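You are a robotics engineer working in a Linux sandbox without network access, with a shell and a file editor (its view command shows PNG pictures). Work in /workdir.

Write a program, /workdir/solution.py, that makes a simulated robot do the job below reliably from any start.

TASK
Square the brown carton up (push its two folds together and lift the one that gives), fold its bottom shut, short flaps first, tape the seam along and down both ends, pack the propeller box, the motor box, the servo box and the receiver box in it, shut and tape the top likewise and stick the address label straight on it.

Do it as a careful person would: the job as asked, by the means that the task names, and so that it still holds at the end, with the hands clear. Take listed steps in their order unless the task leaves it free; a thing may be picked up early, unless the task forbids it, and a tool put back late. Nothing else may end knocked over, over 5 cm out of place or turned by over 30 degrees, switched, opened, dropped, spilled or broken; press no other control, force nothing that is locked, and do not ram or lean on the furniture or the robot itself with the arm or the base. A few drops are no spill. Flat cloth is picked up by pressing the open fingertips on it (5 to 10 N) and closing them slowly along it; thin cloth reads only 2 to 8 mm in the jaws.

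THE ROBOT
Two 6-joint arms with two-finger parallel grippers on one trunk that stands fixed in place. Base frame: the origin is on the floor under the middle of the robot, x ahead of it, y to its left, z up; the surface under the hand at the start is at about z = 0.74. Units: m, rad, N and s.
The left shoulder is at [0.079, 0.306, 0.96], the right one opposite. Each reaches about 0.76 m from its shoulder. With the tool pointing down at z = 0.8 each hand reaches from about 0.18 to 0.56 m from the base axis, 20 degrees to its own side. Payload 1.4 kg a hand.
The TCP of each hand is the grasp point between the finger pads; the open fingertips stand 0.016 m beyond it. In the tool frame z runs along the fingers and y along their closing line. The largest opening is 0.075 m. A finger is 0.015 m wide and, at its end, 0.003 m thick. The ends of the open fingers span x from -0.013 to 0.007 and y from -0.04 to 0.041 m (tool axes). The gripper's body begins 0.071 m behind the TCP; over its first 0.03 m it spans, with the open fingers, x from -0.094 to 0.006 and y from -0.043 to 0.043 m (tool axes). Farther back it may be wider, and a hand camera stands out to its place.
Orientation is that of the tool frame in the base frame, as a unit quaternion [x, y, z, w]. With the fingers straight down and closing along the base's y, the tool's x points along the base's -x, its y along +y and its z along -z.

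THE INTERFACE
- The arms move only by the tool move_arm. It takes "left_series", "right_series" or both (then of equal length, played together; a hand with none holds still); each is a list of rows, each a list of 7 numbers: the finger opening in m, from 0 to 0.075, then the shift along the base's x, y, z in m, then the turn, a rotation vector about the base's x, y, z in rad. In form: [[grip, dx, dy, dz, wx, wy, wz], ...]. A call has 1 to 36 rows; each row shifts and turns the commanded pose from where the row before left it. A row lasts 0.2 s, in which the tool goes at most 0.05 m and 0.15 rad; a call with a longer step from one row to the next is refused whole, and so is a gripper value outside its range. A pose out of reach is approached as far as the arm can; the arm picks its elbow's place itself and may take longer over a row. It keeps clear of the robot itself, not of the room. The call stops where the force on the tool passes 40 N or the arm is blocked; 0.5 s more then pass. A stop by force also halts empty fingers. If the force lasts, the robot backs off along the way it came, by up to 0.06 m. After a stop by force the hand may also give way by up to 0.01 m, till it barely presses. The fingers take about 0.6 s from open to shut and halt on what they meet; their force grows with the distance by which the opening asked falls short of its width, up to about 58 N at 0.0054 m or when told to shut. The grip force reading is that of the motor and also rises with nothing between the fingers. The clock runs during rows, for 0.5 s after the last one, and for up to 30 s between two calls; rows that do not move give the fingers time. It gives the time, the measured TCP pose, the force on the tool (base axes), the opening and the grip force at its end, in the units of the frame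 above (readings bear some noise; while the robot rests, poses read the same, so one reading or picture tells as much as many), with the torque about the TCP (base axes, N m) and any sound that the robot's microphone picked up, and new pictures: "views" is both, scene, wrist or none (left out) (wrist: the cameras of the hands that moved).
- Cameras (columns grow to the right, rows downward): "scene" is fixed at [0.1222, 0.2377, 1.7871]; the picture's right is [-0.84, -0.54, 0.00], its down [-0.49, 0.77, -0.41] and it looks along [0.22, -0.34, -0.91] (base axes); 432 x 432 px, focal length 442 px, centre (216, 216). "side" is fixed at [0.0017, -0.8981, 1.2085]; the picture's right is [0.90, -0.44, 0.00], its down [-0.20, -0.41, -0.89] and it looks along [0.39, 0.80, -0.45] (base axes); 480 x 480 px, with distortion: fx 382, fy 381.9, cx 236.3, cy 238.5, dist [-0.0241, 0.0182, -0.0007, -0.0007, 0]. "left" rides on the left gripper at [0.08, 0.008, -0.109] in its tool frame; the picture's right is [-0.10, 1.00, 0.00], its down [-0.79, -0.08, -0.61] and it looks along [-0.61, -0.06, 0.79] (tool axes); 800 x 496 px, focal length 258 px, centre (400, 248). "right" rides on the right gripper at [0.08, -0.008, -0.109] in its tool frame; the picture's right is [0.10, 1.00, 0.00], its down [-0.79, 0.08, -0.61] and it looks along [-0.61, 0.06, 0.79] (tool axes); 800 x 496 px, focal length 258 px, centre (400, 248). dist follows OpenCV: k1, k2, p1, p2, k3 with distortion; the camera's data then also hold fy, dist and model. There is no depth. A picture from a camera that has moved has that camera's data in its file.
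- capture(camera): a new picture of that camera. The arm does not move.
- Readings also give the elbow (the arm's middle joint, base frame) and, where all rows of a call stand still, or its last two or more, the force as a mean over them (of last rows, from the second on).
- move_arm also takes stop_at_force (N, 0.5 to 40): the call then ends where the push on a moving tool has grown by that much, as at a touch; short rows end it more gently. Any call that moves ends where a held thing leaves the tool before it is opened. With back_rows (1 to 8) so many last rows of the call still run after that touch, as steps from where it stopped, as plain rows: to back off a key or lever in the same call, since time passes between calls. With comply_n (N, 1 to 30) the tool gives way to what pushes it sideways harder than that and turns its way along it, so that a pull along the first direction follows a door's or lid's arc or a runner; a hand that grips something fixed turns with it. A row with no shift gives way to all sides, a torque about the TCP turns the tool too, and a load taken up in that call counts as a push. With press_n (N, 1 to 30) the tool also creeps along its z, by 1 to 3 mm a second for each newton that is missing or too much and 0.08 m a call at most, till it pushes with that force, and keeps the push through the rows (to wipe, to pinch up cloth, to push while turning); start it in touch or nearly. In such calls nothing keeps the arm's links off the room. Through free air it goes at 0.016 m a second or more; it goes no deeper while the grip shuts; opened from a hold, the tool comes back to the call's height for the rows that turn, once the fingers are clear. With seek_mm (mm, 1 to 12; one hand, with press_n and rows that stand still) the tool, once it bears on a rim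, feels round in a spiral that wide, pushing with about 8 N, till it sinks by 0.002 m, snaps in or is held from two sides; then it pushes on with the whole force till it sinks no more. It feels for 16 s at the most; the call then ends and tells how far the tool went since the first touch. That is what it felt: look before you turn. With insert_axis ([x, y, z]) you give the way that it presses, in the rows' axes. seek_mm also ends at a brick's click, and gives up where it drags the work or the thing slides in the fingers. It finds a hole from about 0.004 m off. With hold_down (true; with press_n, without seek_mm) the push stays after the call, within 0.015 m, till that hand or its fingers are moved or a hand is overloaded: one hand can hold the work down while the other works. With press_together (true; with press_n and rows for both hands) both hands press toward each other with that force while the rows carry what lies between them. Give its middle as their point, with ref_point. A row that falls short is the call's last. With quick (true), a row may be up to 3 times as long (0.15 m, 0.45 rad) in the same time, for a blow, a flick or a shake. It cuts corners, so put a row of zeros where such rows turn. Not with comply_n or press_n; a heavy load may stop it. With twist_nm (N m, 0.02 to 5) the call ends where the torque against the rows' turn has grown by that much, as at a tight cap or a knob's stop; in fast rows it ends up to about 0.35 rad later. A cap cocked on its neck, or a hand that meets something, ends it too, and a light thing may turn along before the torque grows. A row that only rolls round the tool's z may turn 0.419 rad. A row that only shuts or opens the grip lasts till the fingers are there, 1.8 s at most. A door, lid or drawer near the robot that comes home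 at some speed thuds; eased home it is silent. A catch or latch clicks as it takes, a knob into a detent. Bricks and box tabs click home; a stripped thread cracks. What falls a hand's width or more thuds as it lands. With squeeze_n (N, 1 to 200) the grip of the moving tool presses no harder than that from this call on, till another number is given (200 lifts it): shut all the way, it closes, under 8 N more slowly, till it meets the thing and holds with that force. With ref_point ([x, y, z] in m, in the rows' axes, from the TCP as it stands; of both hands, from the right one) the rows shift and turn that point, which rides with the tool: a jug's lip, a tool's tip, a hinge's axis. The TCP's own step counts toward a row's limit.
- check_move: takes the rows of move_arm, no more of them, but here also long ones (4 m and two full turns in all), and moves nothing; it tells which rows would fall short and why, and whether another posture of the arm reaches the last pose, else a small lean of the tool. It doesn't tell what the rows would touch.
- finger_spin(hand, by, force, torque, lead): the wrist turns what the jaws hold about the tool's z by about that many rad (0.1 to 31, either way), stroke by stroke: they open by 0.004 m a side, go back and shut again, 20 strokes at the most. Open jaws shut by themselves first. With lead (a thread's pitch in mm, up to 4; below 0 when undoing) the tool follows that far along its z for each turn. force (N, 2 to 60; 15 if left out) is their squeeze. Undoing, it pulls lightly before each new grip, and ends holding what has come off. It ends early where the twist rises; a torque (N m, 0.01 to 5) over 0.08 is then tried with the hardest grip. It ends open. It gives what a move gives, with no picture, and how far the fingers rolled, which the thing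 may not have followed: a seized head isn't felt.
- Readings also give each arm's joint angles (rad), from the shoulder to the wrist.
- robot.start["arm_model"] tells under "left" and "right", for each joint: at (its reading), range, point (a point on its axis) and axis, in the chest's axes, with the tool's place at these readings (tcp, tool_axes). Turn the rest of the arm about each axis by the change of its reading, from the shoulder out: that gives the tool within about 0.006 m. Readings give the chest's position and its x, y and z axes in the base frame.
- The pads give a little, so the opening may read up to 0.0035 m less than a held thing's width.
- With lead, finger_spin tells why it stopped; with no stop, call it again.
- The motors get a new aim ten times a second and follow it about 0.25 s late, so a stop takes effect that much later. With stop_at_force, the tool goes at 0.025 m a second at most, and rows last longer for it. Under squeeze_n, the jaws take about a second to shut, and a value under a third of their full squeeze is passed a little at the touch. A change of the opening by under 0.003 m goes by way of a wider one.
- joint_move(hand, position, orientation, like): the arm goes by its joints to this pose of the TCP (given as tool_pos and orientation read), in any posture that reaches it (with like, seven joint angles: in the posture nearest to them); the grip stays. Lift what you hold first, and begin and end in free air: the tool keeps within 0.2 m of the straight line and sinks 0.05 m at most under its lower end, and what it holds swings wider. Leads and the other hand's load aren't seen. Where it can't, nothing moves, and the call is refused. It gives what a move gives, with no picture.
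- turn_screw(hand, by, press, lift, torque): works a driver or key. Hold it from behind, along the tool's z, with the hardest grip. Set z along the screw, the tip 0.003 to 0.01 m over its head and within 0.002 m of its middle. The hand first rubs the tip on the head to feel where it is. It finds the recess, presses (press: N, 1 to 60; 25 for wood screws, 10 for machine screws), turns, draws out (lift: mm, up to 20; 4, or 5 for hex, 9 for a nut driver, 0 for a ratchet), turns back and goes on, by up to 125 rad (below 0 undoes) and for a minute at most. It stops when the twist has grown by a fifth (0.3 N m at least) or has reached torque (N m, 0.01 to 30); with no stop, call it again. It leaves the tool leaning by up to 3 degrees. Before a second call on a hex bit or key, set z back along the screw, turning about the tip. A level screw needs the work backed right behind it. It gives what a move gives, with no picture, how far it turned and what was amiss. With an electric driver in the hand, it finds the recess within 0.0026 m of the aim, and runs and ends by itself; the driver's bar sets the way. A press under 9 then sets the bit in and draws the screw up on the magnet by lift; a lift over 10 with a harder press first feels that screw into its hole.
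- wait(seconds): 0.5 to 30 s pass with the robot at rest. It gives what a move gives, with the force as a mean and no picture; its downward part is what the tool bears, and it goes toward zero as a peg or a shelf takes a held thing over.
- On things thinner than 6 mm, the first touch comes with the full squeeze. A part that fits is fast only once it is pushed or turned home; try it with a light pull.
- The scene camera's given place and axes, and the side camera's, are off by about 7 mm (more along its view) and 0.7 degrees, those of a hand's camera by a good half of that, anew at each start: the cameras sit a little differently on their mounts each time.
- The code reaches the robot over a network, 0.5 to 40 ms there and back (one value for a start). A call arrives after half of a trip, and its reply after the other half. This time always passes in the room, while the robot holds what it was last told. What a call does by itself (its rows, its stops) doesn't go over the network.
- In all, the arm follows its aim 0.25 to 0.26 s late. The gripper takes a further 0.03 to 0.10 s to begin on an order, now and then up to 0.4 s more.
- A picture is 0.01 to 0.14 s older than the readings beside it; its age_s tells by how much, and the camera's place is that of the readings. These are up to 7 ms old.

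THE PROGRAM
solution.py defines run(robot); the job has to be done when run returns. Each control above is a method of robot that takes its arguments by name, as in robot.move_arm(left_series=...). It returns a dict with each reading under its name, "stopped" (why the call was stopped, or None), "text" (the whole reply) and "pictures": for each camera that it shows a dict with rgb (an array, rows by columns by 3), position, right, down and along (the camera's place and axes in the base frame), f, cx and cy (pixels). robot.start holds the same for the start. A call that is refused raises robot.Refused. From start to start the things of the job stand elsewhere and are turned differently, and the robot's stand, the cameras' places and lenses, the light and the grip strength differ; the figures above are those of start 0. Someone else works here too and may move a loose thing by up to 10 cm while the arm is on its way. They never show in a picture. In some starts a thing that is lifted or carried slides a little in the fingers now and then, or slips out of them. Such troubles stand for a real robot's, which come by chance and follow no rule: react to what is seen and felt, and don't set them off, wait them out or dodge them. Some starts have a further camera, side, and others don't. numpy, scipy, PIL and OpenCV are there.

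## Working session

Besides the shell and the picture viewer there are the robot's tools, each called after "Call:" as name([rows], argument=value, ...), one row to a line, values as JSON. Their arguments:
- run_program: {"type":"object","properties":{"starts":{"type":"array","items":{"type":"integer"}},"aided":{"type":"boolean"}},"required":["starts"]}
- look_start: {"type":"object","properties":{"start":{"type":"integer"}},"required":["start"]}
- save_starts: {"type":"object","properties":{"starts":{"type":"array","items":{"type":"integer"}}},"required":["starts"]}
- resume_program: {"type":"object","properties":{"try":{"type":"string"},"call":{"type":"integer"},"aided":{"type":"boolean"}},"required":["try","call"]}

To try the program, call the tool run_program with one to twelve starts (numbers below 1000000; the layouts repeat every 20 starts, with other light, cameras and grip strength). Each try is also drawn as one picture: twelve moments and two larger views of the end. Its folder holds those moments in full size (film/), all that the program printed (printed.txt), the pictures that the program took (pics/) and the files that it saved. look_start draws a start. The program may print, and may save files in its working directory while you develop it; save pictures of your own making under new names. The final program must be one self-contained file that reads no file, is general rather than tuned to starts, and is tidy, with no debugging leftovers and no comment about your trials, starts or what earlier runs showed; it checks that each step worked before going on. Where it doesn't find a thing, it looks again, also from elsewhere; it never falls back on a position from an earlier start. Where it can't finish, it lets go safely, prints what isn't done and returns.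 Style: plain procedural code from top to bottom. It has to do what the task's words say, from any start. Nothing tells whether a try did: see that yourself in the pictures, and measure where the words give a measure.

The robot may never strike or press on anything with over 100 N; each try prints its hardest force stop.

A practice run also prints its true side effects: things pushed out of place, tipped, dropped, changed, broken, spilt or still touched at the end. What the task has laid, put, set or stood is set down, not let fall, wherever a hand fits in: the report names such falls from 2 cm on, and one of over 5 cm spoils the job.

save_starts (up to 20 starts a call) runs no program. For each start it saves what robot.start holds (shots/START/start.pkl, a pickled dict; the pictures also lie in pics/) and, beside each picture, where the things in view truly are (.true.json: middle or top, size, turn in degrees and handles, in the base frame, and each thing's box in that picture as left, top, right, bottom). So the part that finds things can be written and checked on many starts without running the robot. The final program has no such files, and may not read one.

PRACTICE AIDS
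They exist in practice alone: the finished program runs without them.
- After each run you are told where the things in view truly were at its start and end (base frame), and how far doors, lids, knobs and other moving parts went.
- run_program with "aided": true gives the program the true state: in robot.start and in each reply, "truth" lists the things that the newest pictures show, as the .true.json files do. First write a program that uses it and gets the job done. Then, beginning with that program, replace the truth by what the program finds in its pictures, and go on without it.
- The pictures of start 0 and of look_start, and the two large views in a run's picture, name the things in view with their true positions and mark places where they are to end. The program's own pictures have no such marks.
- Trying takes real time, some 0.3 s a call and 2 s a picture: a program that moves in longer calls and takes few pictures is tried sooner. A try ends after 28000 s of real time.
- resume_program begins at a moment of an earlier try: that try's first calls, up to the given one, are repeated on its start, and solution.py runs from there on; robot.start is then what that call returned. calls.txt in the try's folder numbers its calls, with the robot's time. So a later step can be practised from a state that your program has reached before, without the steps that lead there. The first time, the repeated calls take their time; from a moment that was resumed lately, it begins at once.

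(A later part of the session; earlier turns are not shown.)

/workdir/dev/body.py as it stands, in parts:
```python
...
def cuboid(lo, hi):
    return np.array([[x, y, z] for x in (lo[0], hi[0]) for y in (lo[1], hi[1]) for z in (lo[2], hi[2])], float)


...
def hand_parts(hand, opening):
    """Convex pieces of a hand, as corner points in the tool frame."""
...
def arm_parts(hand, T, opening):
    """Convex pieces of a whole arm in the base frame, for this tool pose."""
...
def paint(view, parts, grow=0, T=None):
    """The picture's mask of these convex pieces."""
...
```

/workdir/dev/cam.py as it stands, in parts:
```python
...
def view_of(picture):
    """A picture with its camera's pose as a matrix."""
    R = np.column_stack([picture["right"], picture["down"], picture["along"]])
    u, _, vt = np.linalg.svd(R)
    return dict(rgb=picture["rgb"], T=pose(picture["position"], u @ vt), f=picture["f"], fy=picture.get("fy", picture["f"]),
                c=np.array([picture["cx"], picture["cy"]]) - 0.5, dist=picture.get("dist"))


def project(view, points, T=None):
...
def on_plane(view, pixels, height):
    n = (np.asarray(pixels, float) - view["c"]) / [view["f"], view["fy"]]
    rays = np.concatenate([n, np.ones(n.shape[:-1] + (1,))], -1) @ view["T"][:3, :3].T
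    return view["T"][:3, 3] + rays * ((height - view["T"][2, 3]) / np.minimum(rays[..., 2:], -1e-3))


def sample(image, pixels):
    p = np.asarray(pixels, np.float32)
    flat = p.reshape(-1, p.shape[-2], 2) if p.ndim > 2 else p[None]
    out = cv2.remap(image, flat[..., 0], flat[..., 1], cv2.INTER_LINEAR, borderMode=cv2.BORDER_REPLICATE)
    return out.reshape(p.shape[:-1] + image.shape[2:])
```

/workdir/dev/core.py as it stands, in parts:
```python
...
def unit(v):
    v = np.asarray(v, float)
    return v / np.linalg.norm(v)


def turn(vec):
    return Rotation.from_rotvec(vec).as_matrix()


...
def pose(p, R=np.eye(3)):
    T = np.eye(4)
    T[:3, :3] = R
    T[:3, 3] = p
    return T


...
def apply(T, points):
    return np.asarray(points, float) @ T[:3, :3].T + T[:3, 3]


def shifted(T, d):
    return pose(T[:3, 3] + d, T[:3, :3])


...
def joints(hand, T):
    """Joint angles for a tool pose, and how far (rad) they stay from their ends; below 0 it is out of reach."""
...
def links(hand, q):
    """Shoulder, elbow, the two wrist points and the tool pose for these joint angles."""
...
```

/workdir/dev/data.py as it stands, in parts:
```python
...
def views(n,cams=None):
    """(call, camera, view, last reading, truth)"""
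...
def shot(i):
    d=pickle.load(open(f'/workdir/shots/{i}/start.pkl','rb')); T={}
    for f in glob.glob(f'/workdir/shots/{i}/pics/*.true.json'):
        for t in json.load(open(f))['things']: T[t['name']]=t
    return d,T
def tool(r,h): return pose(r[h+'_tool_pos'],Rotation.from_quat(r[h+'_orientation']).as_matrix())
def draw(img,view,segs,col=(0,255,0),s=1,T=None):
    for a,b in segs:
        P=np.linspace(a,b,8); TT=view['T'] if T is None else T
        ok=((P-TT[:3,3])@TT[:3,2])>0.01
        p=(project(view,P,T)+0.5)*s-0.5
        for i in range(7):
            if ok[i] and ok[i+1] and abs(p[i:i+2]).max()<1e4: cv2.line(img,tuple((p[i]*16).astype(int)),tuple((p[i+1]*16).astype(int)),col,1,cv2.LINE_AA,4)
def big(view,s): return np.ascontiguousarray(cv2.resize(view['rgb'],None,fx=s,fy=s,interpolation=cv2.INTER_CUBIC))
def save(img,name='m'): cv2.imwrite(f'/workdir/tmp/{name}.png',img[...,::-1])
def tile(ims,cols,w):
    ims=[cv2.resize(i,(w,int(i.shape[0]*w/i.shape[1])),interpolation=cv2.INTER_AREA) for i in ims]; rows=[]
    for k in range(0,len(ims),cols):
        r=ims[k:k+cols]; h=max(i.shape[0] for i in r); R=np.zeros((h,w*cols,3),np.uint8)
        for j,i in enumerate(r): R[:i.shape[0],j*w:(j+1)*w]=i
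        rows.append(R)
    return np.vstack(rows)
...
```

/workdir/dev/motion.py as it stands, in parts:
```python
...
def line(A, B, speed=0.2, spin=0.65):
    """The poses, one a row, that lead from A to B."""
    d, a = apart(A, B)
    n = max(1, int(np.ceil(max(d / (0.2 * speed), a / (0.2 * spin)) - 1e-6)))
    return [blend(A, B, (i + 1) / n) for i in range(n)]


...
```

View /workdir/tmp/m.png

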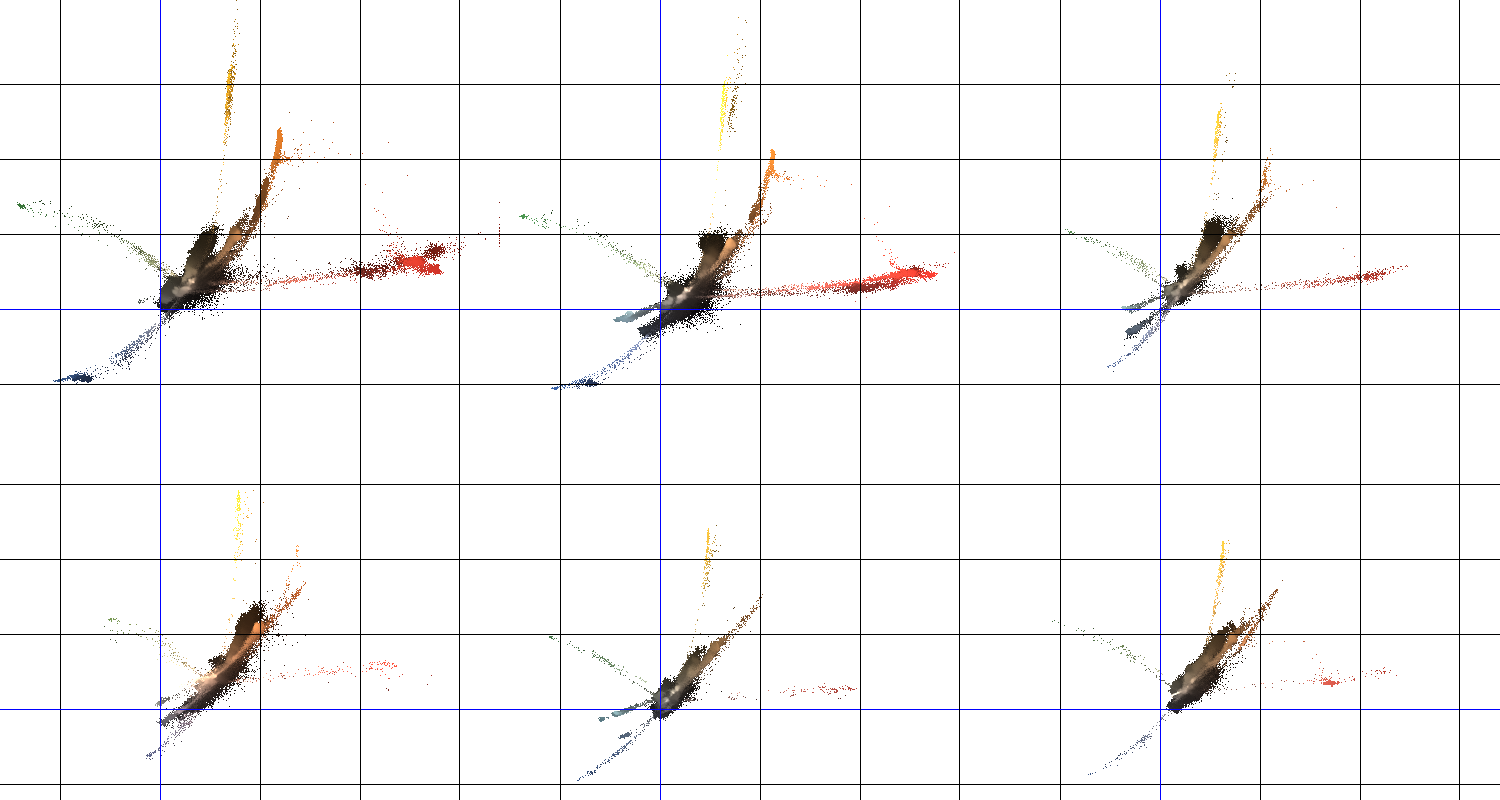

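```bash
cd /workdir; cat > dev/fit.py <<'EOF'
from body import *

LONG, WIDE, HIGH, BOARD, FLAP = 0.24, 0.17, 0.101, 0.0035, 0.085


def prepare(view, grey=None):
    """Add white-balanced colour measures to a view. grey is the table's colour in this camera."""
    rgb = cv2.GaussianBlur(view["rgb"].astype(np.float32), (0, 0), 0.6)
    if grey is None:
        spots = np.array([[x, y, TABLE] for x in np.arange(0.22, 0.62, 0.01) for y in np.arange(-0.5, 0.2, 0.01)])
        spots = spots[(spots - view["T"][:3, 3]) @ view["T"][:3, 2] > 0.03]
        px = project(view, spots)
        px = px[((px > 0) & (px < np.array(rgb.shape[1::-1]) - 1)).all(1)]
        c = sample(rgb, px) + 1
        warm = np.log(c[:, 0] / c[:, 2])
        c = c[(c[:, 1] > 0.8 * np.median(c[:, 1])) & (np.abs(np.log(c[:, 0] * c[:, 2] / c[:, 1] ** 2)) < 0.2) & (warm > -0.1)]
        warm = np.log(c[:, 0] / c[:, 2])
        grey = np.median(c[warm < np.percentile(warm, 10) + 0.15], 0)
    view["grey"] = grey
    view["lin"] = lin = (rgb / grey).astype(np.float32)
    log = np.log(lin + 0.03)
    view["u"], view["w"] = u, w = log[..., 0] - log[..., 1], log[..., 1] - log[..., 2]
    warm = lin[..., 0] - lin[..., 2]
    view["card"] = np.dstack([warm, ramp(u, 0.08, 0.16) * ramp(w, 0.08, 0.18) * ramp(w - u, -0.25, -0.1) * ramp(w - 2 * u, 0.45, 0.25) * ramp(warm, 0.1, 0.2)])
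    return view


def ramp(x, a, b):
    return np.clip((x - a) / (b - a), 0, 1).astype(np.float32)


def rim_samples(view, T, faces, hidden, step=7):
    """Points on the outline of these quadrilaterals as seen from T: face, corner, and part of the way to the next."""
    scale = 3
    px = project(view, faces, T)
    front = (((faces - T[:3, 3]) @ T[:3, 2]) > 0.01).all(1)
    h, w = hidden.shape
    cover = np.zeros((h * scale, w * scale), np.uint8)
    for face, quad, whole in zip(faces, px, front):
        if not whole:
            fine = np.linspace(face, np.roll(face, -1, 0), 30).reshape(-1, 3)
            quad = project(view, fine[(fine - T[:3, 3]) @ T[:3, 2] > 0.01], T)
        if len(quad) > 2:
            cv2.fillConvexPoly(cover, cv2.convexHull(((quad + 0.5) * scale).astype(np.int32)), 1)
    picks = []
    for i, face in enumerate(faces):
        for k in range(4):
            n = int(np.clip(np.linalg.norm(px[i, k] - px[i, (k + 1) % 4]) / step, 2, 60))
            picks += [(i, k, t) for t in (np.arange(n) + 0.5) / n]
    picks = np.array(picks)
    i, k = picks[:, 0].astype(int), picks[:, 1].astype(int)
    P = rim_points(faces, picks)
    p = project(view, P, T)
    along = project(view, P + 1e-3 * (faces[i, (k + 1) % 4] - faces[i, k]), T) - p
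    normal = along[:, ::-1] * [1, -1] / (np.linalg.norm(along, axis=1, keepdims=True) + 1e-12)
    inward = project(view, P + 1e-2 * (faces[i].mean(1) - P), T) - p
    normal *= np.where((normal * inward).sum(1) > 0, -1, 1)[:, None]
    ok = ((P - T[:3, 3]) @ T[:3, 2] > 0.02) & ((p > 3) & (p < [w - 4, h - 4])).all(1)
    ok &= sample(cover, (p + 1.5 * normal + 0.5) * scale) == 0
    ok &= sample(cover, (p - 2 * normal + 0.5) * scale) == 1
    ok &= sample(hidden, p) == 0
    return picks[ok], p[ok], normal[ok]


def rim_points(faces, picks):
    i, k, t = picks[:, 0].astype(int), picks[:, 1].astype(int), picks[:, 2:]
    return faces[i, k] * (1 - t) + faces[i, (k + 1) % 4] * t


def find_rim(image, hidden, p, normal, reach):
    """Where, along each normal, the thing ends. image holds a colour contrast and how like the thing each pixel is."""
    d = np.arange(-reach - 3, reach + 3.01, 0.5)
    px = p[:, None] + d[:, None] * normal[:, None]
    level, like = np.moveaxis(sample(image, px), -1, 0)
    blind = (sample(hidden, px) > 0) | ((px < 1) | (px > np.array(hidden.shape[::-1]) - 2)).any(-1)
    n = len(d) - 12
    inside = sum(level[:, j:j + n] for j in (1, 2, 3, 4)) / 4
    outside = sum(level[:, j:j + n] for j in (8, 9, 10, 11)) / 4
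    score = (inside - outside) / (np.abs(inside) + 0.1) * like[:, 2:2 + n] * ~(blind[:, :n] | blind[:, 12:])
    best = (score * np.exp(-0.5 * (d[6:-6] / reach) ** 2)).argmax(1)
    rows = np.arange(len(p))[:, None]
    near = best[:, None] + np.arange(2, 11)
    slope = np.maximum(level[rows, near - 1] - level[rows, near + 1], 0) ** 2 + 1e-9
    return (slope * d[near]).sum(1) / slope.sum(1), ramp(score[rows[:, 0], best], 0.2, 0.45)


def fit_outline(scene, x, spread, views, reaches, key="card"):
    """Fit x so that the faces of scene(x) = (faces, camera poses) have the outline that the views show.

    Returns x, its covariance, and for each view the rim points expected and those found where expected."""
    start, x, spread = np.array(x, float), np.array(x, float), np.array(spread, float)
    for reach in reaches:
        faces, cameras = scene(x)
        found = []
        for view, T in zip(views, cameras):
            picks, p, normal = rim_samples(view, T, faces, view["hidden"])
            shift, weight = find_rim(view[key], view["hidden"], p, normal, reach) if len(p) else (np.zeros(0),) * 2
            found.append((picks, p + shift[:, None] * normal, normal, weight))

        def misses(x):
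            faces, cameras = scene(x)
            return [((project(v, rim_points(faces, f[0]), T) - f[1]) * f[2]).sum(1) for v, T, f in zip(views, cameras, found)]

        weight = np.concatenate([f[3] for f in found])
        now = np.concatenate(misses(x))
        J = np.column_stack([(np.concatenate(misses(x + 1e-3 * e)) - now) / 1e-3 for e in np.diag(spread)])
        step = np.zeros(len(x))
        for scale in (reach / 2, reach / 3, reach / 4, reach / 4):
            w = weight / (1 + ((now + J @ step) / scale) ** 2) ** 2 / max(2, reach / 2) ** 2
            H = J.T @ (w[:, None] * J) + np.eye(len(x))
            step = -np.linalg.solve(H, J.T @ (w * now) + (x - start) / spread)
        x = x + step * spread
    tally = np.array([(len(m), ((np.abs(m) < 1.5) & (f[3] > 0.3)).sum()) for m, f in zip(misses(x), found)])
    return x, np.linalg.inv(H) * np.outer(spread, spread), tally


def nudge(x):
    return pose(x[:3], turn(x[3:6]))
EOF
cat > dev/t_cal1.py <<'EOF'
from data import *
from fit import *
import sys
def flat_faces(o,yaw,g=(0.1215,-0.2915,0.1355,0.003,0.003)):
    a=-np.array([np.cos(yaw),np.sin(yaw),0]); cc=np.cross(a,Z)
    zt=lambda u:0.0135 if u<=-0.05 else 0.007+(0.12-u)/0.17*0.0065
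    Q=lambda u0,u1,v0,v1:[o+u*a+v*cc+zt(u)*Z for u,v in((u0,v0),(u1,v0),(u1,v1),(u0,v1))]
    l,r,e,ins,slot=g
    F=[Q(-0.05,l,-0.047,0.047),Q(r,-0.05,-0.0505,0.0505)]
    for s in(-1,1): F+=[Q(-0.05+slot,l-ins,s*0.047,s*e),Q(r+ins,-0.05-slot,s*0.0505,s*e)]
    return np.array(F)
def hidden(v,c,r,grow=14):
    m=paint(v,[p for h in HANDS if h!=c for p in arm_parts(h,tool(r,h),r[h+'_finger_gap'])]+[cuboid((-0.1,-0.42,0.8),(0.13,0.42,0.86))],grow+10 if c in HANDS else 8)
    if c in HANDS: m|=paint(v,[apply(tool(r,c),p) for p in hand_parts(c,r[c+'_finger_gap'])[:6]],grow)
    return m
if __name__=='__main__':
  out=[];ims=[]
  for d in('/workdir/runs/006_start2','/workdir/runs/006_start9'):
    grey={}
    for k,c,v,r,t in views(d):
        if k==0: ct=[x for x in t if x['name']=='brown carton'][0]; o=np.array(ct['centre']); o[2]=TABLE; yaw=np.radians(ct['yaw']); continue
        if c=='side' or (d[-1]=='9' and k>51): continue
        prepare(v); v['hidden']=hidden(v,c,r); F=flat_faces(o,yaw)
        x,C,tl=fit_outline(lambda x:(F,[v['T']@nudge(x)]),np.zeros(6),[.02]*3+[.08]*3,[v],(50,40,30,20,12,8,5,3,3,2))
        T=v['T']@nudge(x); out.append((d,k,c,v['T'],T,C,tl,r))
        print(d[-1],k,c,tl[0],np.round((T[:3,3]-v['T'][:3,3])*1000),np.round(np.degrees(x[3:]),1),np.round(np.sqrt(np.diag(C))[:3]*1000,1))
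        img=big(v,1); img[v['hidden']>0]//=2; draw(img,v,[(f[i],f[(i+1)%4]) for f in F for i in range(4)],T=T); ims.append(img[::-1,::-1])
  pickle.dump(out,open('/workdir/tmp/cal.pkl','wb'))
  save(tile(ims[1:45:4],4,400))
EOF
cd dev; time python3 t_cal1.py | awk 'NR%3==0'
```

```text
2 7 left [92 83] [9. 4. 1.] [ 1.4  1.1 -0.1] [2.6 3.5 2. ]
2 13 left [72 63] [ 4.  2. -3.] [ 0.3  0.7 -0.9] [8.2 6.  2.9]
2 19 left [116  90] [ 7.  3. -4.] [-0.9  0.6 -1.2] [4.3 4.7 2.1]
2 25 left [63 59] [ 2.  2. -5.] [-0.3 -0.9 -1.3] [11.8  4.5  1.9]
2 31 left [66 64] [-0.  3. -1.] [ 0.6  0.8 -0.8] [10.   4.8  1.5]
2 37 left [103 101] [10. -5. -7.] [-2.9 -1.2 -1.3] [4.6 4.  1.6]
2 43 left [97 94] [ 7.  1. -2.] [ 1.2  0.3 -0.2] [2.6 3.9 2.4]
2 50 right [142 131] [ 2. -7.  3.] [ 0.6 -0.2  0.6] [1.  3.  0.7]
2 56 right [121 108] [-0. -1.  3.] [ 0.3 -0.9  0.7] [2.9 2.1 0.6]
2 62 right [132 127] [ 1. -1.  3.] [ 1.6 -0.3  2.4] [2.7 4.5 1.2]
2 68 right [111 107] [ 1. -6. -1.] [ 0.3  1.3 -0.8] [6.3 2.8 1.9]
2 74 right [126 112] [ 0. -8. -3.] [-0.6  0.   1.9] [6.3 2.8 1.2]
2 80 right [55 50] [ 3. -6.  0.] [0.9 0.1 0.5] [12.1  9.8  2.7]
2 86 right [74 73] [-0. -4. -1.] [1.5 0.1 0.7] [9.3 8.6 1.7]
2 92 right [68 59] [-6. -4.  0.] [-0.2 -0.1  0.4] [ 9.  10.1  5.9]
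9 7 left [93 76] [10. 15. 15.] [ 3.   3.7 -1.8] [2.5 4.1 2.3]
9 13 left [56 54] [ 2. 16. 13.] [ 2.   0.4 -3.7] [14.2  7.5  2.3]
9 19 left [85 73] [ 0. 22. 12.] [ 1.2  0.8 -3.8] [11.8  5.2  1.2]
9 25 left [71 47] [ 3.  3. -5.] [-0.2 -2.6 -0.7] [13.8 12.9  4.3]
9 31 left [61 38] [ 1.  3. -2.] [ 0.2 -2.3 -1. ] [13.3 15.4  7.6]
9 37 left [92 62] [ 1.  8. -3.] [-0.5 -2.6 -2.7] [ 9.9 14.   5.9]
9 43 left [125 115] [13. 21. -0.] [-3.  -0.7 -3.3] [3.6 4.5 2.3]
9 50 right [154 137] [ 5. -9. -4.] [ 2.8  6.7 -2.6] [1.3 3.  1.9]
real	0m10.995s
user	0m10.613s
sys	0m0.386s
```

View /workdir/tmp/m.png

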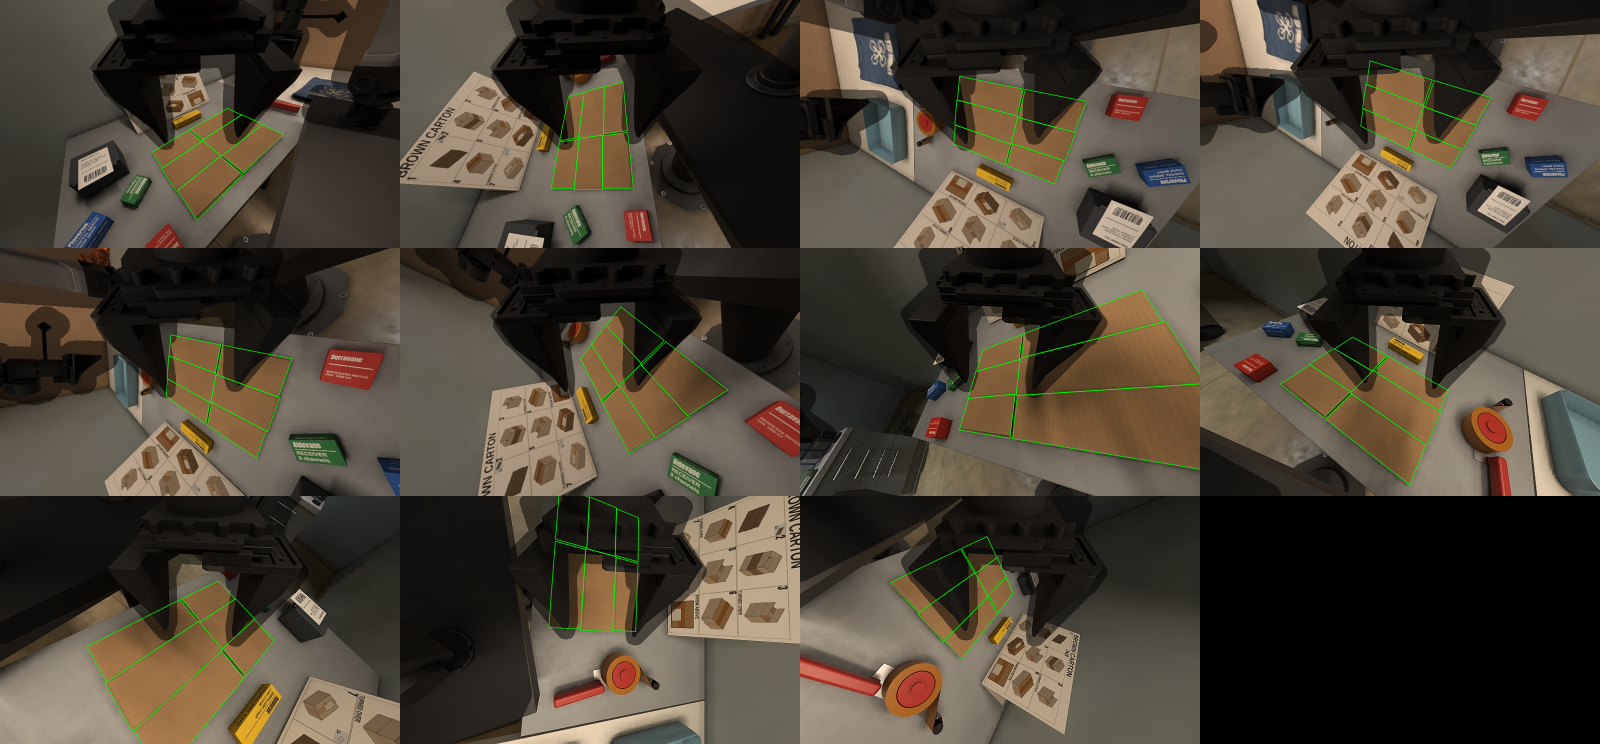

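```bash
cd /workdir/dev; sed -i 's#/ max(2, reach / 2) \*\* 2#/ max(1, reach / 4) ** 2#' fit.py; cat > t_cal2.py <<'EOF'
from data import *
from fit import *
from t_cal1 import flat_faces,hidden
import os
def collect():
  D={}
  for d in('/workdir/runs/006_start2','/workdir/runs/006_start9'):
    prev={}
    for k,c,v,r,t in views(d):
        if k==0: ct=[x for x in t if x['name']=='brown carton'][0]; o=np.array(ct['centre']); o[2]=TABLE; yaw=np.radians(ct['yaw'])
        if c not in HANDS: continue
        q=joints(c,tool(r,c))[0]; dq=q-prev.get(c,q); prev[c]=q
        if k==0 or (d[-1]=='9' and k>51): continue
        prepare(v); v['hidden']=hidden(v,c,r); F=flat_faces(o,yaw)
        x,C,tl=fit_outline(lambda x:(F,[v['T']@nudge(x)]),np.zeros(6),[.03]*3+[.1]*3,[v],(60,50,40,30,30,20,12,8,5,3,3,2))
        if tl[0,1]<0.8*tl[0,0]: continue
        T=v['T']@nudge(x)
        picks,p,n=rim_samples(v,T,F,v['hidden'],4); s,w=find_rim(v['card'],v['hidden'],p,n,2)
        m=(w>0.5)&(abs(s)<1.5)
        D.setdefault((d[-1],c),[]).append(dict(k=k,v={a:v[a] for a in('f','fy','c','dist','T')},picks=picks[m],p=(p+s[:,None]*n)[m],n=n[m],T=T,tool=tool(r,c),q=q,dq=dq,o=o,yaw=yaw,r=r))
  pickle.dump(D,open('/workdir/tmp/cal2.pkl','wb'))
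if not os.path.exists('/workdir/tmp/cal2.pkl'): collect()
D=pickle.load(open('/workdir/tmp/cal2.pkl','rb'))
def axes(h,q):
    sh,el,w1,w2,T=links(h,q); y=turn(q[0]*Z)@Y; d=unit(w2-w1); a5=-np.cross(y,d)
    return [(BASE[h],Z),(sh,y),(el,y),(w1,y),(w2,a5),(w2,T[:3,2])],(sh,el,w1,w2,T)
def torque(h,q):
    ax,(sh,el,w1,w2,T)=axes(h,q)
    ms=[(1,1.3,(sh+el)/2),(2,1.0,(el+w1)/2),(3,0.45,(w1+w2)/2),(4,0.4,w2),(5,0.7,apply(T,[-0.035,0,-0.1]))]
    return np.array([sum(np.cross(c-p,-9.81*m*Z)@a for j,m,c in ms if j>=i) for i,(p,a) in enumerate(ax)])
def res(e,T,g,dp=np.zeros(3)):
    F=flat_faces(e['o']+[dp[0],dp[1],0],e['yaw']+dp[2],g)
    return ((project(e['v'],rim_points(F,e['picks']),T)-e['p'])*e['n']).sum(1)
g0=np.array((0.1215,-0.2915,0.1355,0.003,0.003))
if __name__=='__main__':
  E=D[('2','right')]+D[('2','left')]
  f=lambda x:np.concatenate([res(e,e['T']@nudge(x[4+6*i:10+6*i]),g0+np.r_[x[0],-x[0],x[1:4]]) for i,e in enumerate(E)]+[x[:1]*1e4])
  s=least_squares(f,np.zeros(4+6*len(E)),max_nfev=4); g=g0+np.r_[s.x[0],-s.x[0],s.x[1:4]]; print('free',g,np.std(s.fun),len(E))
  for key,E in D.items():
    if len(E)<8: continue
    h=key[1]
    for e in E: e['tau']=torque(h,e['q'])
    def cam(e,x):
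        q=e['q']+x[:6]+x[15:21]*e['tau']+x[21:27]*np.tanh(e['tau']/0.05)+x[27:33]*np.tanh(e['dq']/0.02)+x[33:39]*(e['q']-[0,0.3,1.6,1,0,0])
        return links(h,q)[-1]@inv(e['tool'])@e['v']['T']@nudge(x[6:12])
    base=np.r_[[.05]*6,[.004]*3,[.007]*3,.001,.001,.005]
    for name,ex in(('offsets',[0,0,0,0]),('+sag',[.02,0,0,0]),('+play',[0,.02,0,0]),('+dir',[0,0,.02,0]),('+gain',[0,0,0,.02]),('sag play',[.02,.02,0,0]),('sag play dir',[.02,.02,.02,0]),('all',[.02]*4)):
        sp=np.r_[base,np.repeat(ex,6)]; on=sp>0
        def full(y): x=np.zeros(39); x[on]=y*sp[on]; return x
        f=lambda y:np.concatenate([res(e,cam(e,full(y)),g,full(y)[12:15]) for e in E]+[y*2])
        s=least_squares(f,np.zeros(on.sum()),max_nfev=6); x=full(s.x)
        print(key,len(E),name,'rms %.2f'%np.std(s.fun[:-on.sum()]),'off',np.round(np.degrees(x[:6]),1),np.round(x[6:9]*1e3,1),np.round(np.degrees(x[9:12]),1),*[np.round(np.degrees(x[15+6*i:21+6*i]),2) for i in range(4) if ex[i]])
EOF
time python3 t_cal2.py
```

```text
free [ 0.1216 -0.2916  0.1358  0.0037  0.0033] 0.34583381797159274 39
('2', 'left') 17 offsets rms 2.52 off [ 0.6 -0.8  2.4  0.  -0.3 -1.3] [ 1.8  2.3 -1.6] [-0.7  0.7 -0.6]
('2', 'left') 17 +sag rms 2.39 off [ 0.6  0.6  0.7  1.1 -0.1 -0.9] [ 1.6 -1.1 -0.3] [-1.   0.7 -0.6] [ 0.   -0.07 -0.02  0.21  0.94 11.52]
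('2', 'left') 17 +play rms 2.26 off [ 0.4 -0.5  1.4  1.1  0.3 -1. ] [ 2.2 -2.7 -1.5] [-1.4  0.2 -0.5] [ 0.   -0.08  0.23 -0.07  0.33  2.03]
('2', 'left') 17 +dir rms 1.73 off [ 0.5 -0.1  1.   0.8  0.  -2.1] [2.2 2.  2.2] [-0.6  0.2 -0.1] [ 0.07 -0.11  0.15 -0.01 -0.42 -0.43]
('2', 'left') 17 +gain rms 2.14 off [ 0.7 -1.3 -0.4  3.  -0.  -0.9] [ 4.2 -3.5 10.9] [ 0.   0.3 -0.7] [ 0.34 -0.16 -0.61 -2.53 -1.95 -0.67]
('2', 'left') 17 sag play rms 2.17 off [ 0.6  1.4 -1.4  1.5 -0.1 -0.9] [ 1.2 -2.6 -2.1] [-1.4  0.5 -0.3] [-0.   -0.09  0.29  0.09 -2.8   0.5 ] [-0.    0.22 -0.22 -0.15  0.6   2.54]
('2', 'left') 17 sag play dir rms 1.56 off [ 0.5  0.8 -0.2  1.6 -0.  -1.9] [1.9 0.2 0.6] [-0.8  0.1  0. ] [ 0.   -0.02 -0.04  0.29 -1.75  0.83] [-0.    0.13 -0.03  0.12  0.41  1.51] [ 0.12 -0.04  0.19  0.   -0.31 -0.26]
('2', 'left') 17 all rms 1.39 off [ 0.9 -2.1 -3.8  4.2 -0.  -2. ] [ 3.8 -2.   5. ] [-0.6 -0.1 -0.2] [-0.    0.48  0.32 -0.76 -3.47  0.68] [ 0.   -0.33 -0.61 -0.15  0.48  1.14] [ 0.05 -0.07  0.05 -0.08 -0.35 -0.39] [ 0.53 -2.18  1.4  -0.62 -0.84  0.17]
('2', 'right') 22 offsets rms 2.87 off [-1.2 -0.3  2.6 -1.7  0.6  0.2] [  2.2   4.  -10.7] [ 0.5 -0.2 -0.4]
('2', 'right') 22 +sag rms 2.71 off [-1.5 -3.2  4.8 -0.8  0.9  0.3] [ 2.3  0.5 -4.9] [ 0.9 -0.2 -0.4] [ 0.    0.17 -0.38  1.73  3.38  5.82]
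('2', 'right') 22 +play rms 2.49 off [-1.  -0.9  1.7 -0.9  0.5  0.8] [ 0.6  0.3 -5.7] [ 0.7  0.1 -0.5] [ 0.   -0.1   0.27  0.26  0.53  0.37]
('2', 'right') 22 +dir rms 2.01 off [-0.9  0.2  0.9 -0.2  0.3 -0.1] [ 1.6  1.4 -6.5] [ 0.3 -0.4 -0.6] [-0.04  0.05  0.11 -0.29 -0.37 -0.49]
('2', 'right') 22 +gain rms 2.75 off [-1.5 -0.4  1.4 -0.   0.8 -0. ] [ 1.8  0.9 -6.5] [ 0.6 -0.2 -0.7] [ 0.15  0.74  0.3  -0.93 -0.74 -0.42]
('2', 'right') 22 sag play rms 2.44 off [-1.3 -1.8  3.2 -0.8  0.8  0.6] [ 1.5  1.3 -4.8] [ 0.9 -0.  -0.6] [ 0.    0.09 -0.29  0.6   0.02 -2.05] [ 0.   -0.24  0.51  0.27  0.57  0.46]
('2', 'right') 22 sag play dir rms 1.82 off [-0.9 -2.   1.9 -0.5  0.5  0.3] [ 0.4  2.2 -2.5] [ 0.9 -0.1 -0.4] [-0.    0.16 -0.02  0.45  0.35 -2.8 ] [-0.   -0.61  0.31  0.18  0.35 -0.28] [ 0.05  0.09  0.24 -0.11 -0.27 -0.53]
('2', 'right') 22 all rms 1.68 off [-0.8 -0.   0.7 -1.   0.3 -0. ] [ 0.2  3.2 -5.4] [ 0.9 -0.1 -0.3] [-0.   -0.06  0.27  0.23  6.14 -2.34] [ 0.   -0.48  0.1   0.16  0.23 -0.4 ] [ 0.03  0.04  0.21 -0.11 -0.33 -0.51] [-0.09  1.59  0.17  0.11  2.8  -0.22]
('9', 'left') 11 offsets rms 1.35 off [ 1.7  0.5  0.9  2.8 -0.2 -3.4] [  3.9   4.1 -14.9] [-1.2  0.2 -0.5]
('9', 'left') 11 +sag rms 1.33 off [ 1.7  1.5 -0.1  3.1 -0.2 -3.7] [  3.4   3.3 -14.7] [-1.2  0.3 -0.5] [ 0.   -0.04 -0.02  0.41 -0.5  -1.62]
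('9', 'left') 11 +play rms 1.34 off [ 1.7  0.3  1.   3.1  0.  -3.6] [  3.9   3.8 -14.6] [-1.1  0.2 -0.6] [-0.    0.05  0.15 -0.53  0.12 -0.38]
('9', 'left') 11 +dir rms 1.14 off [ 1.9  0.2  0.5  3.4 -0.3 -3. ] [  4.    3.  -11.8] [-1.4  0.3 -0.2] [-0.02  0.05  0.   -0.05 -0.32 -0.19]
('9', 'left') 11 +gain rms 1.25 off [ 2.9  0.7 -0.9  4.5 -0.4 -3.4] [  3.4   3.5 -10. ] [-0.8  0.3 -0.4] [ 1.05 -0.03 -0.22 -1.2  -0.02 -0.39]
('9', 'left') 11 sag play rms 1.28 off [ 1.6  1.4 -0.2  4.9 -0.1 -3.9] [  3.4   2.6 -15.4] [-1.3  0.2 -0.5] [ 0.   -0.04 -0.02  0.55 -1.3  -0.87] [ 0.    0.22 -0.03 -1.89  0.28 -0.12]
('9', 'left') 11 sag play dir rms 1.03 off [ 2.1  1.4  0.9  5.1 -0.8 -3.1] [  3.5   4.3 -14.7] [-1.6  0.5  0.1] [ 0.   -0.05 -0.24  0.16 -2.22 -0.27] [-0.    0.22  0.15 -1.55 -0.08  0.23] [-0.09  0.05 -0.03  0.01 -0.49 -0.18]
('9', 'left') 11 all rms 0.99 off [ 2.6 -0.6  0.1  6.  -0.8 -3.4] [ 3.4  4.1 -9. ] [-1.   0.4  0. ] [ 0.    0.19 -0.26 -0.39 -1.34 -0.14] [ 0.   -0.09  0.02 -0.9  -0.09  0.22] [-0.08  0.   -0.01 -0.05 -0.44 -0.24] [ 0.51 -1.55 -0.33 -1.29 -0.15 -0.07]
real	1m15.092s
user	1m28.600s
sys	0m0.288s
```

```bash
cd /workdir/dev; cat > t_tip.py <<'EOF'
from data import *
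from fit import *
D=pickle.load(open('/workdir/tmp/cal2.pkl','rb'))
ims=[]
for d,c in(('2','right'),('9','left')):
    A=np.array([v['rgb'] for k,cc,v,r,t in views('/workdir/runs/006_start'+d,(c,))][1:8]); M=np.percentile(A,75,axis=0).astype(np.uint8)
    ims.append(cv2.resize(cv2.convertScaleAbs(M[180:300,300:510],alpha=1.6),None,fx=4,fy=4,interpolation=cv2.INTER_CUBIC))
# gun rectified onto z = top of roll, in gun frame
E={e['k']:e for e in D[('2','right')]}
g=np.array([0.34,-0.461,0]); h=np.array([np.cos(np.radians(-3)),np.sin(np.radians(-3)),0]); l=np.cross(Z,h)
best=[]
for k,c,v,r,t in views('/workdir/runs/006_start2',('right',)):
    if k in E:
        T=E[k]['T']; p=project(v,g+0.12*h+0.79*Z,T); best.append((np.linalg.norm(T[:3,3]-g-0.1*h-0.79*Z),k,v,T,p))
best=[b for b in sorted(best,key=lambda b:b[0]) if 20<b[4][0]<780 and 10<b[4][1]<480 and not(200<b[4][0]<600 and b[4][1]>220)][:4]
U,V=np.meshgrid(np.arange(-0.17,0.18,0.0004),np.arange(0.08,-0.08,-0.0004))
for dist,k,v,T,p in best:
    P=g+U[...,None]*h+V[...,None]*l+0.794*Z; im=cv2.convertScaleAbs(sample(v['rgb'],project(v,P,T)),alpha=1.4)
    for u in np.arange(-0.15,0.18,0.05): cv2.line(im,(int((u+.17)/.0004),0),(int((u+.17)/.0004),400),(0,255,0),1)
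    for w in(-0.05,0,0.05): cv2.line(im,(0,int((.08-w)/.0004)),(875,int((.08-w)/.0004)),(0,255,0),1)
    ims.append(im); print(k,dist,T[:3,3]-g)
save(tile(ims,2,840))
EOF
python3 t_tip.py
```

```text
92 0.3150515600482904 [0.0769 0.0696 1.0952]
90 0.35792867508900156 [0.1821 0.2279 1.0488]
86 0.4032281269898182 [-0.1277  0.06    1.1164]
78 0.4364065490369255 [-0.1275  0.1767  1.115 ]
```

View /workdir/tmp/m.png

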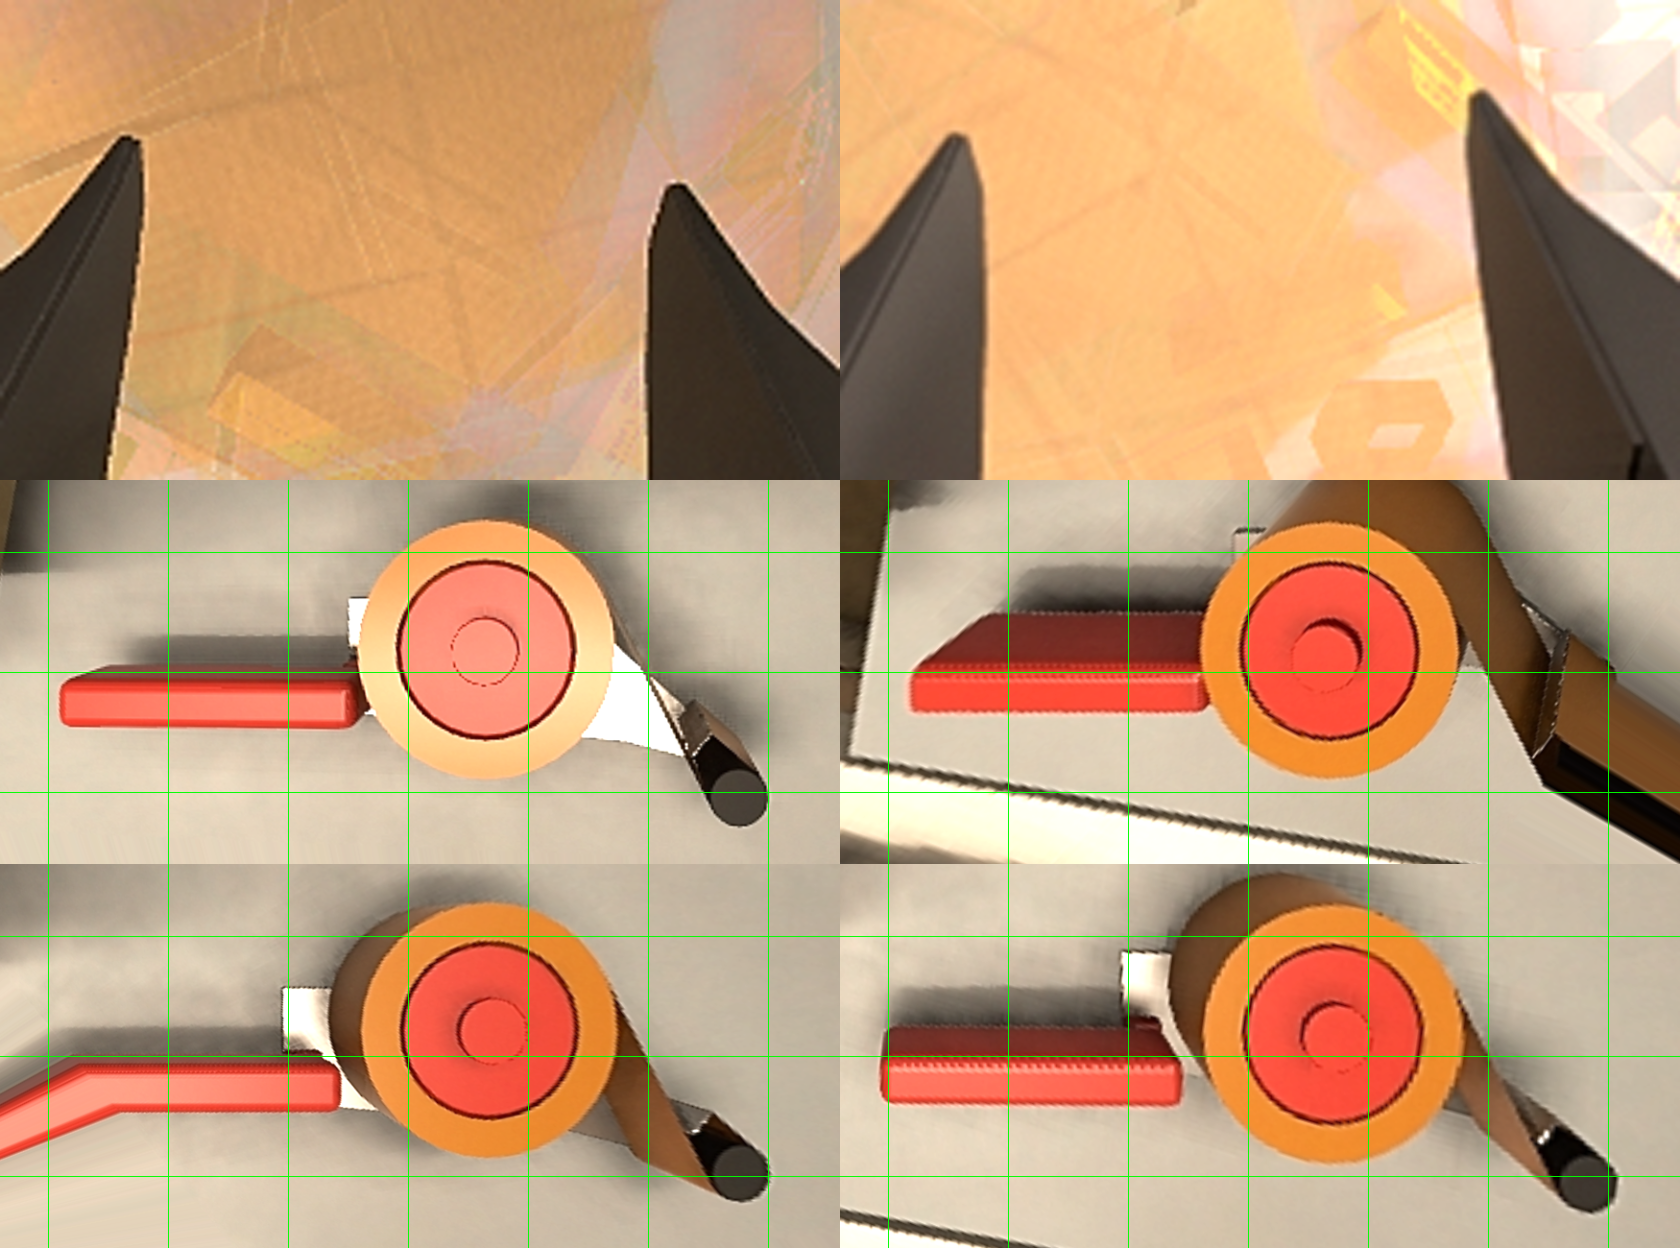

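```bash
cd /workdir/dev; cat > t_tip2.py <<'EOF'
from data import *
from fit import *
def tips(grey,view,guess):
    out=[]
    for u,v in guess:
        x0,y0=int(u)-28,int(v)-32
        win=cv2.resize(grey[y0:y0+64,x0:x0+56].astype(np.float32),None,fx=4,fy=4,interpolation=cv2.INTER_CUBIC)
        lo,hi=np.percentile(win[-40:],15),np.median(win[:40])
        if hi<1.8*lo: return None
        n,lab=cv2.connectedComponents((win<(lo+hi)/2+0.05*(hi-lo)).astype(np.uint8))
        k=np.bincount(lab[-1][lab[-1]>0]).argmax(); ys,xs=np.nonzero(lab==k); top=ys.min()
        if top<8: return None
        out.append([x0+(xs[ys<top+8].mean()+0.5)/4-0.5,y0+top/4-0.5])
    return np.array(out)
R=[]
for i in range(20):
    d,T=shot(i)
    for h in HANDS:
        v=view_of(d['pictures'][h]); M=inv(tool(d,h))@v['T']
        P=np.array([[0.004,-0.039,0.016],[0.004,0.039,0.016]]); g=project(v,P,M)
        t=tips(v['rgb'][...,0],v,g)
        if t is None: continue
        s=least_squares(lambda x:(project(v,P,shifted(M,x))-t).ravel(),np.zeros(3))
        print(i,h,np.round(M[:3,3]*1e3,1),np.round(s.x*1e3,1),np.round(abs(s.fun).max(),1)); R.append(s.x)
print(np.median(R,0),np.std(R,0))
EOF
python3 t_tip2.py
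```

```text
0 left [  80.6    7.7 -109.5] [-14.8  -1.3  15.4] 2.4
0 right [  81.1   -8.4 -109.5] [-4.9 -2.9  5.5] 0.2
1 left [  80.5    8.1 -109.1] [ 1.9  3.6 -2.6] 0.4
2 right [  81.3   -8.1 -109.5] [-0.8 -0.5  1. ] 0.0
3 left [  79.3    7.3 -109. ] [ 2.1  5.8 -0.5] 1.3
3 right [  79.1   -7.6 -109.5] [ 0.8 -0.6 -2.5] 0.0
4 left [  79.5    7.7 -109.8] [-15.4   5.   17. ] 13.9
4 right [  79.1   -6.8 -109.5] [ 1.3 -2.5 -6.4] 0.0
5 left [  80.1    8.3 -109.5] [  5.9  -3.2 -17.8] 0.1
5 right [  80.7   -7.2 -109.3] [-2.6 -4.8 -0.3] 0.4
6 left [  79.4    7.7 -109.5] [  6.    8.8 -24.3] 5.8
6 right [  79.3   -7.7 -109.5] [ 1.6 -0.9  2.8] 0.5
7 right [  80.9   -8.8 -109.5] [-21.    2.2  23.1] 4.4
8 left [  79.7    8.6 -109.6] [-4.8  4.4  6.2] 0.2
8 right [  80.    -6.4 -109.6] [-2.  -1.1  4.8] 0.4
9 right [  79.3   -8.3 -109.3] [-0.2 -3.6  5.4] 0.4
10 left [  81.     7.2 -109.3] [-4.8 -4.9  2.2] 0.0
10 right [  80.5   -9.2 -109.5] [-9.4  2.3  4.1] 0.1
11 left [  80.3    7.1 -109.6] [-5.5  5.9  2.3] 0.3
11 right [  79.8   -9.7 -109.7] [-13.8   7.9  15.9] 7.7
12 left [  81.     7.9 -109.5] [ 7.4 -4.  -5.6] 5.0
12 right [  81.4   -8.1 -109.3] [-11.7  -1.2   5.9] 0.1
13 left [  79.4    8.6 -109.5] [-6.2  0.7 -0.5] 3.6
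13 right [  79.4   -6.9 -109.6] [-2.5  3.  -3.4] 0.1
14 left [  79.6    8.8 -109.3] [-10.5   0.5   0.2] 12.7
14 right [  79.4   -6.5 -109.5] [-0.5 -1.3  2.1] 0.4
15 left [  79.     8.1 -109.6] [ 1.8 -0.4  2.6] 0.5
15 right [  78.8   -7.  -109.5] [ 3.8 -3.2 -0.1] 0.5
16 left [  79.9    8.2 -109.5] [  4.7  -3.5 -21.8] 1.2
16 right [  80.1   -6.9 -109.4] [3.7 2.  0.6] 0.0
17 left [  80.9    7.7 -109.3] [-3.6 -3.1  4.1] 0.5
17 right [  81.5   -8.1 -109.6] [-6.2  1.3  2.5] 0.2
18 left [  81.3    7.7 -109.4] [  4.2  -0.1 -26.6] 8.9
18 right [  81.3   -8.9 -109.6] [-6.4 -2.   6.3] 0.4
19 left [  80.     6.8 -109.6] [-4.8  0.5  6.1] 0.2
19 right [  80.3   -9.5 -109.1] [ 1.   1.7 -5.9] 0.3
[-0.0023 -0.0005  0.0022] [0.0066 0.0035 0.0103]
```

```bash
cd /workdir/dev; cat > t_tri.py <<'EOF'
from data import *
d,T=shot(0); A=view_of(d['pictures']['scene']); B=view_of(d['pictures']['side'])
def tri(a,b):
    s=least_squares(lambda p:np.r_[project(A,p)-np.array(a)/3,project(B,p)-np.array(b)/3],[0.3,0,0.8]); return s.x,np.round(abs(s.fun).max(),1)
print('beam corner',tri((1058,450),(588,895)),'post',tri((1055,1045),(120,660)))
print('leaflet bl',tri((385,503),(960,690)),'tl',tri((197,210),(1140,402)))
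print('motor',tri((680,840),(515,683)))
print(on_plane(B,np.array([[80,1032],[588,895]])/3,0.893))
p=tri((1058,450),(588,895))[0]
for z in(0.82,0.83,0.84): print(z,project(B,[p[0],p[1],z])*3)
print('table',on_plane(A,np.array([[512,1105],[8,540],[745,8],[865,765]])/3,0.74))
EOF
python3 t_tri.py
```

```text
beam corner (array([ 0.1578, -0.4417,  0.8626]), np.float64(0.3)) post (array([-0.0466, -0.0125,  0.8616]), np.float64(1.1))
leaflet bl (array([ 0.6406, -0.1427,  0.7509]), np.float64(2.1)) tl (array([ 0.7809, -0.1706,  1.0106]), np.float64(3.3))
motor (array([ 0.2516, -0.0161,  0.7827]), np.float64(1.1))
[[-0.0675 -0.4789  0.893 ]
 [ 0.1445 -0.4817  0.893 ]]
0.82 [591.2467 961.4613]
0.83 [590.3544 946.289 ]
0.84 [589.4491 930.8803]
table [[ 0.2573  0.2135  0.74  ]
 [ 0.9143  0.0626  0.74  ]
 [ 0.6996 -0.8667  0.74  ]
 [ 0.1639 -0.1648  0.74  ]]
```

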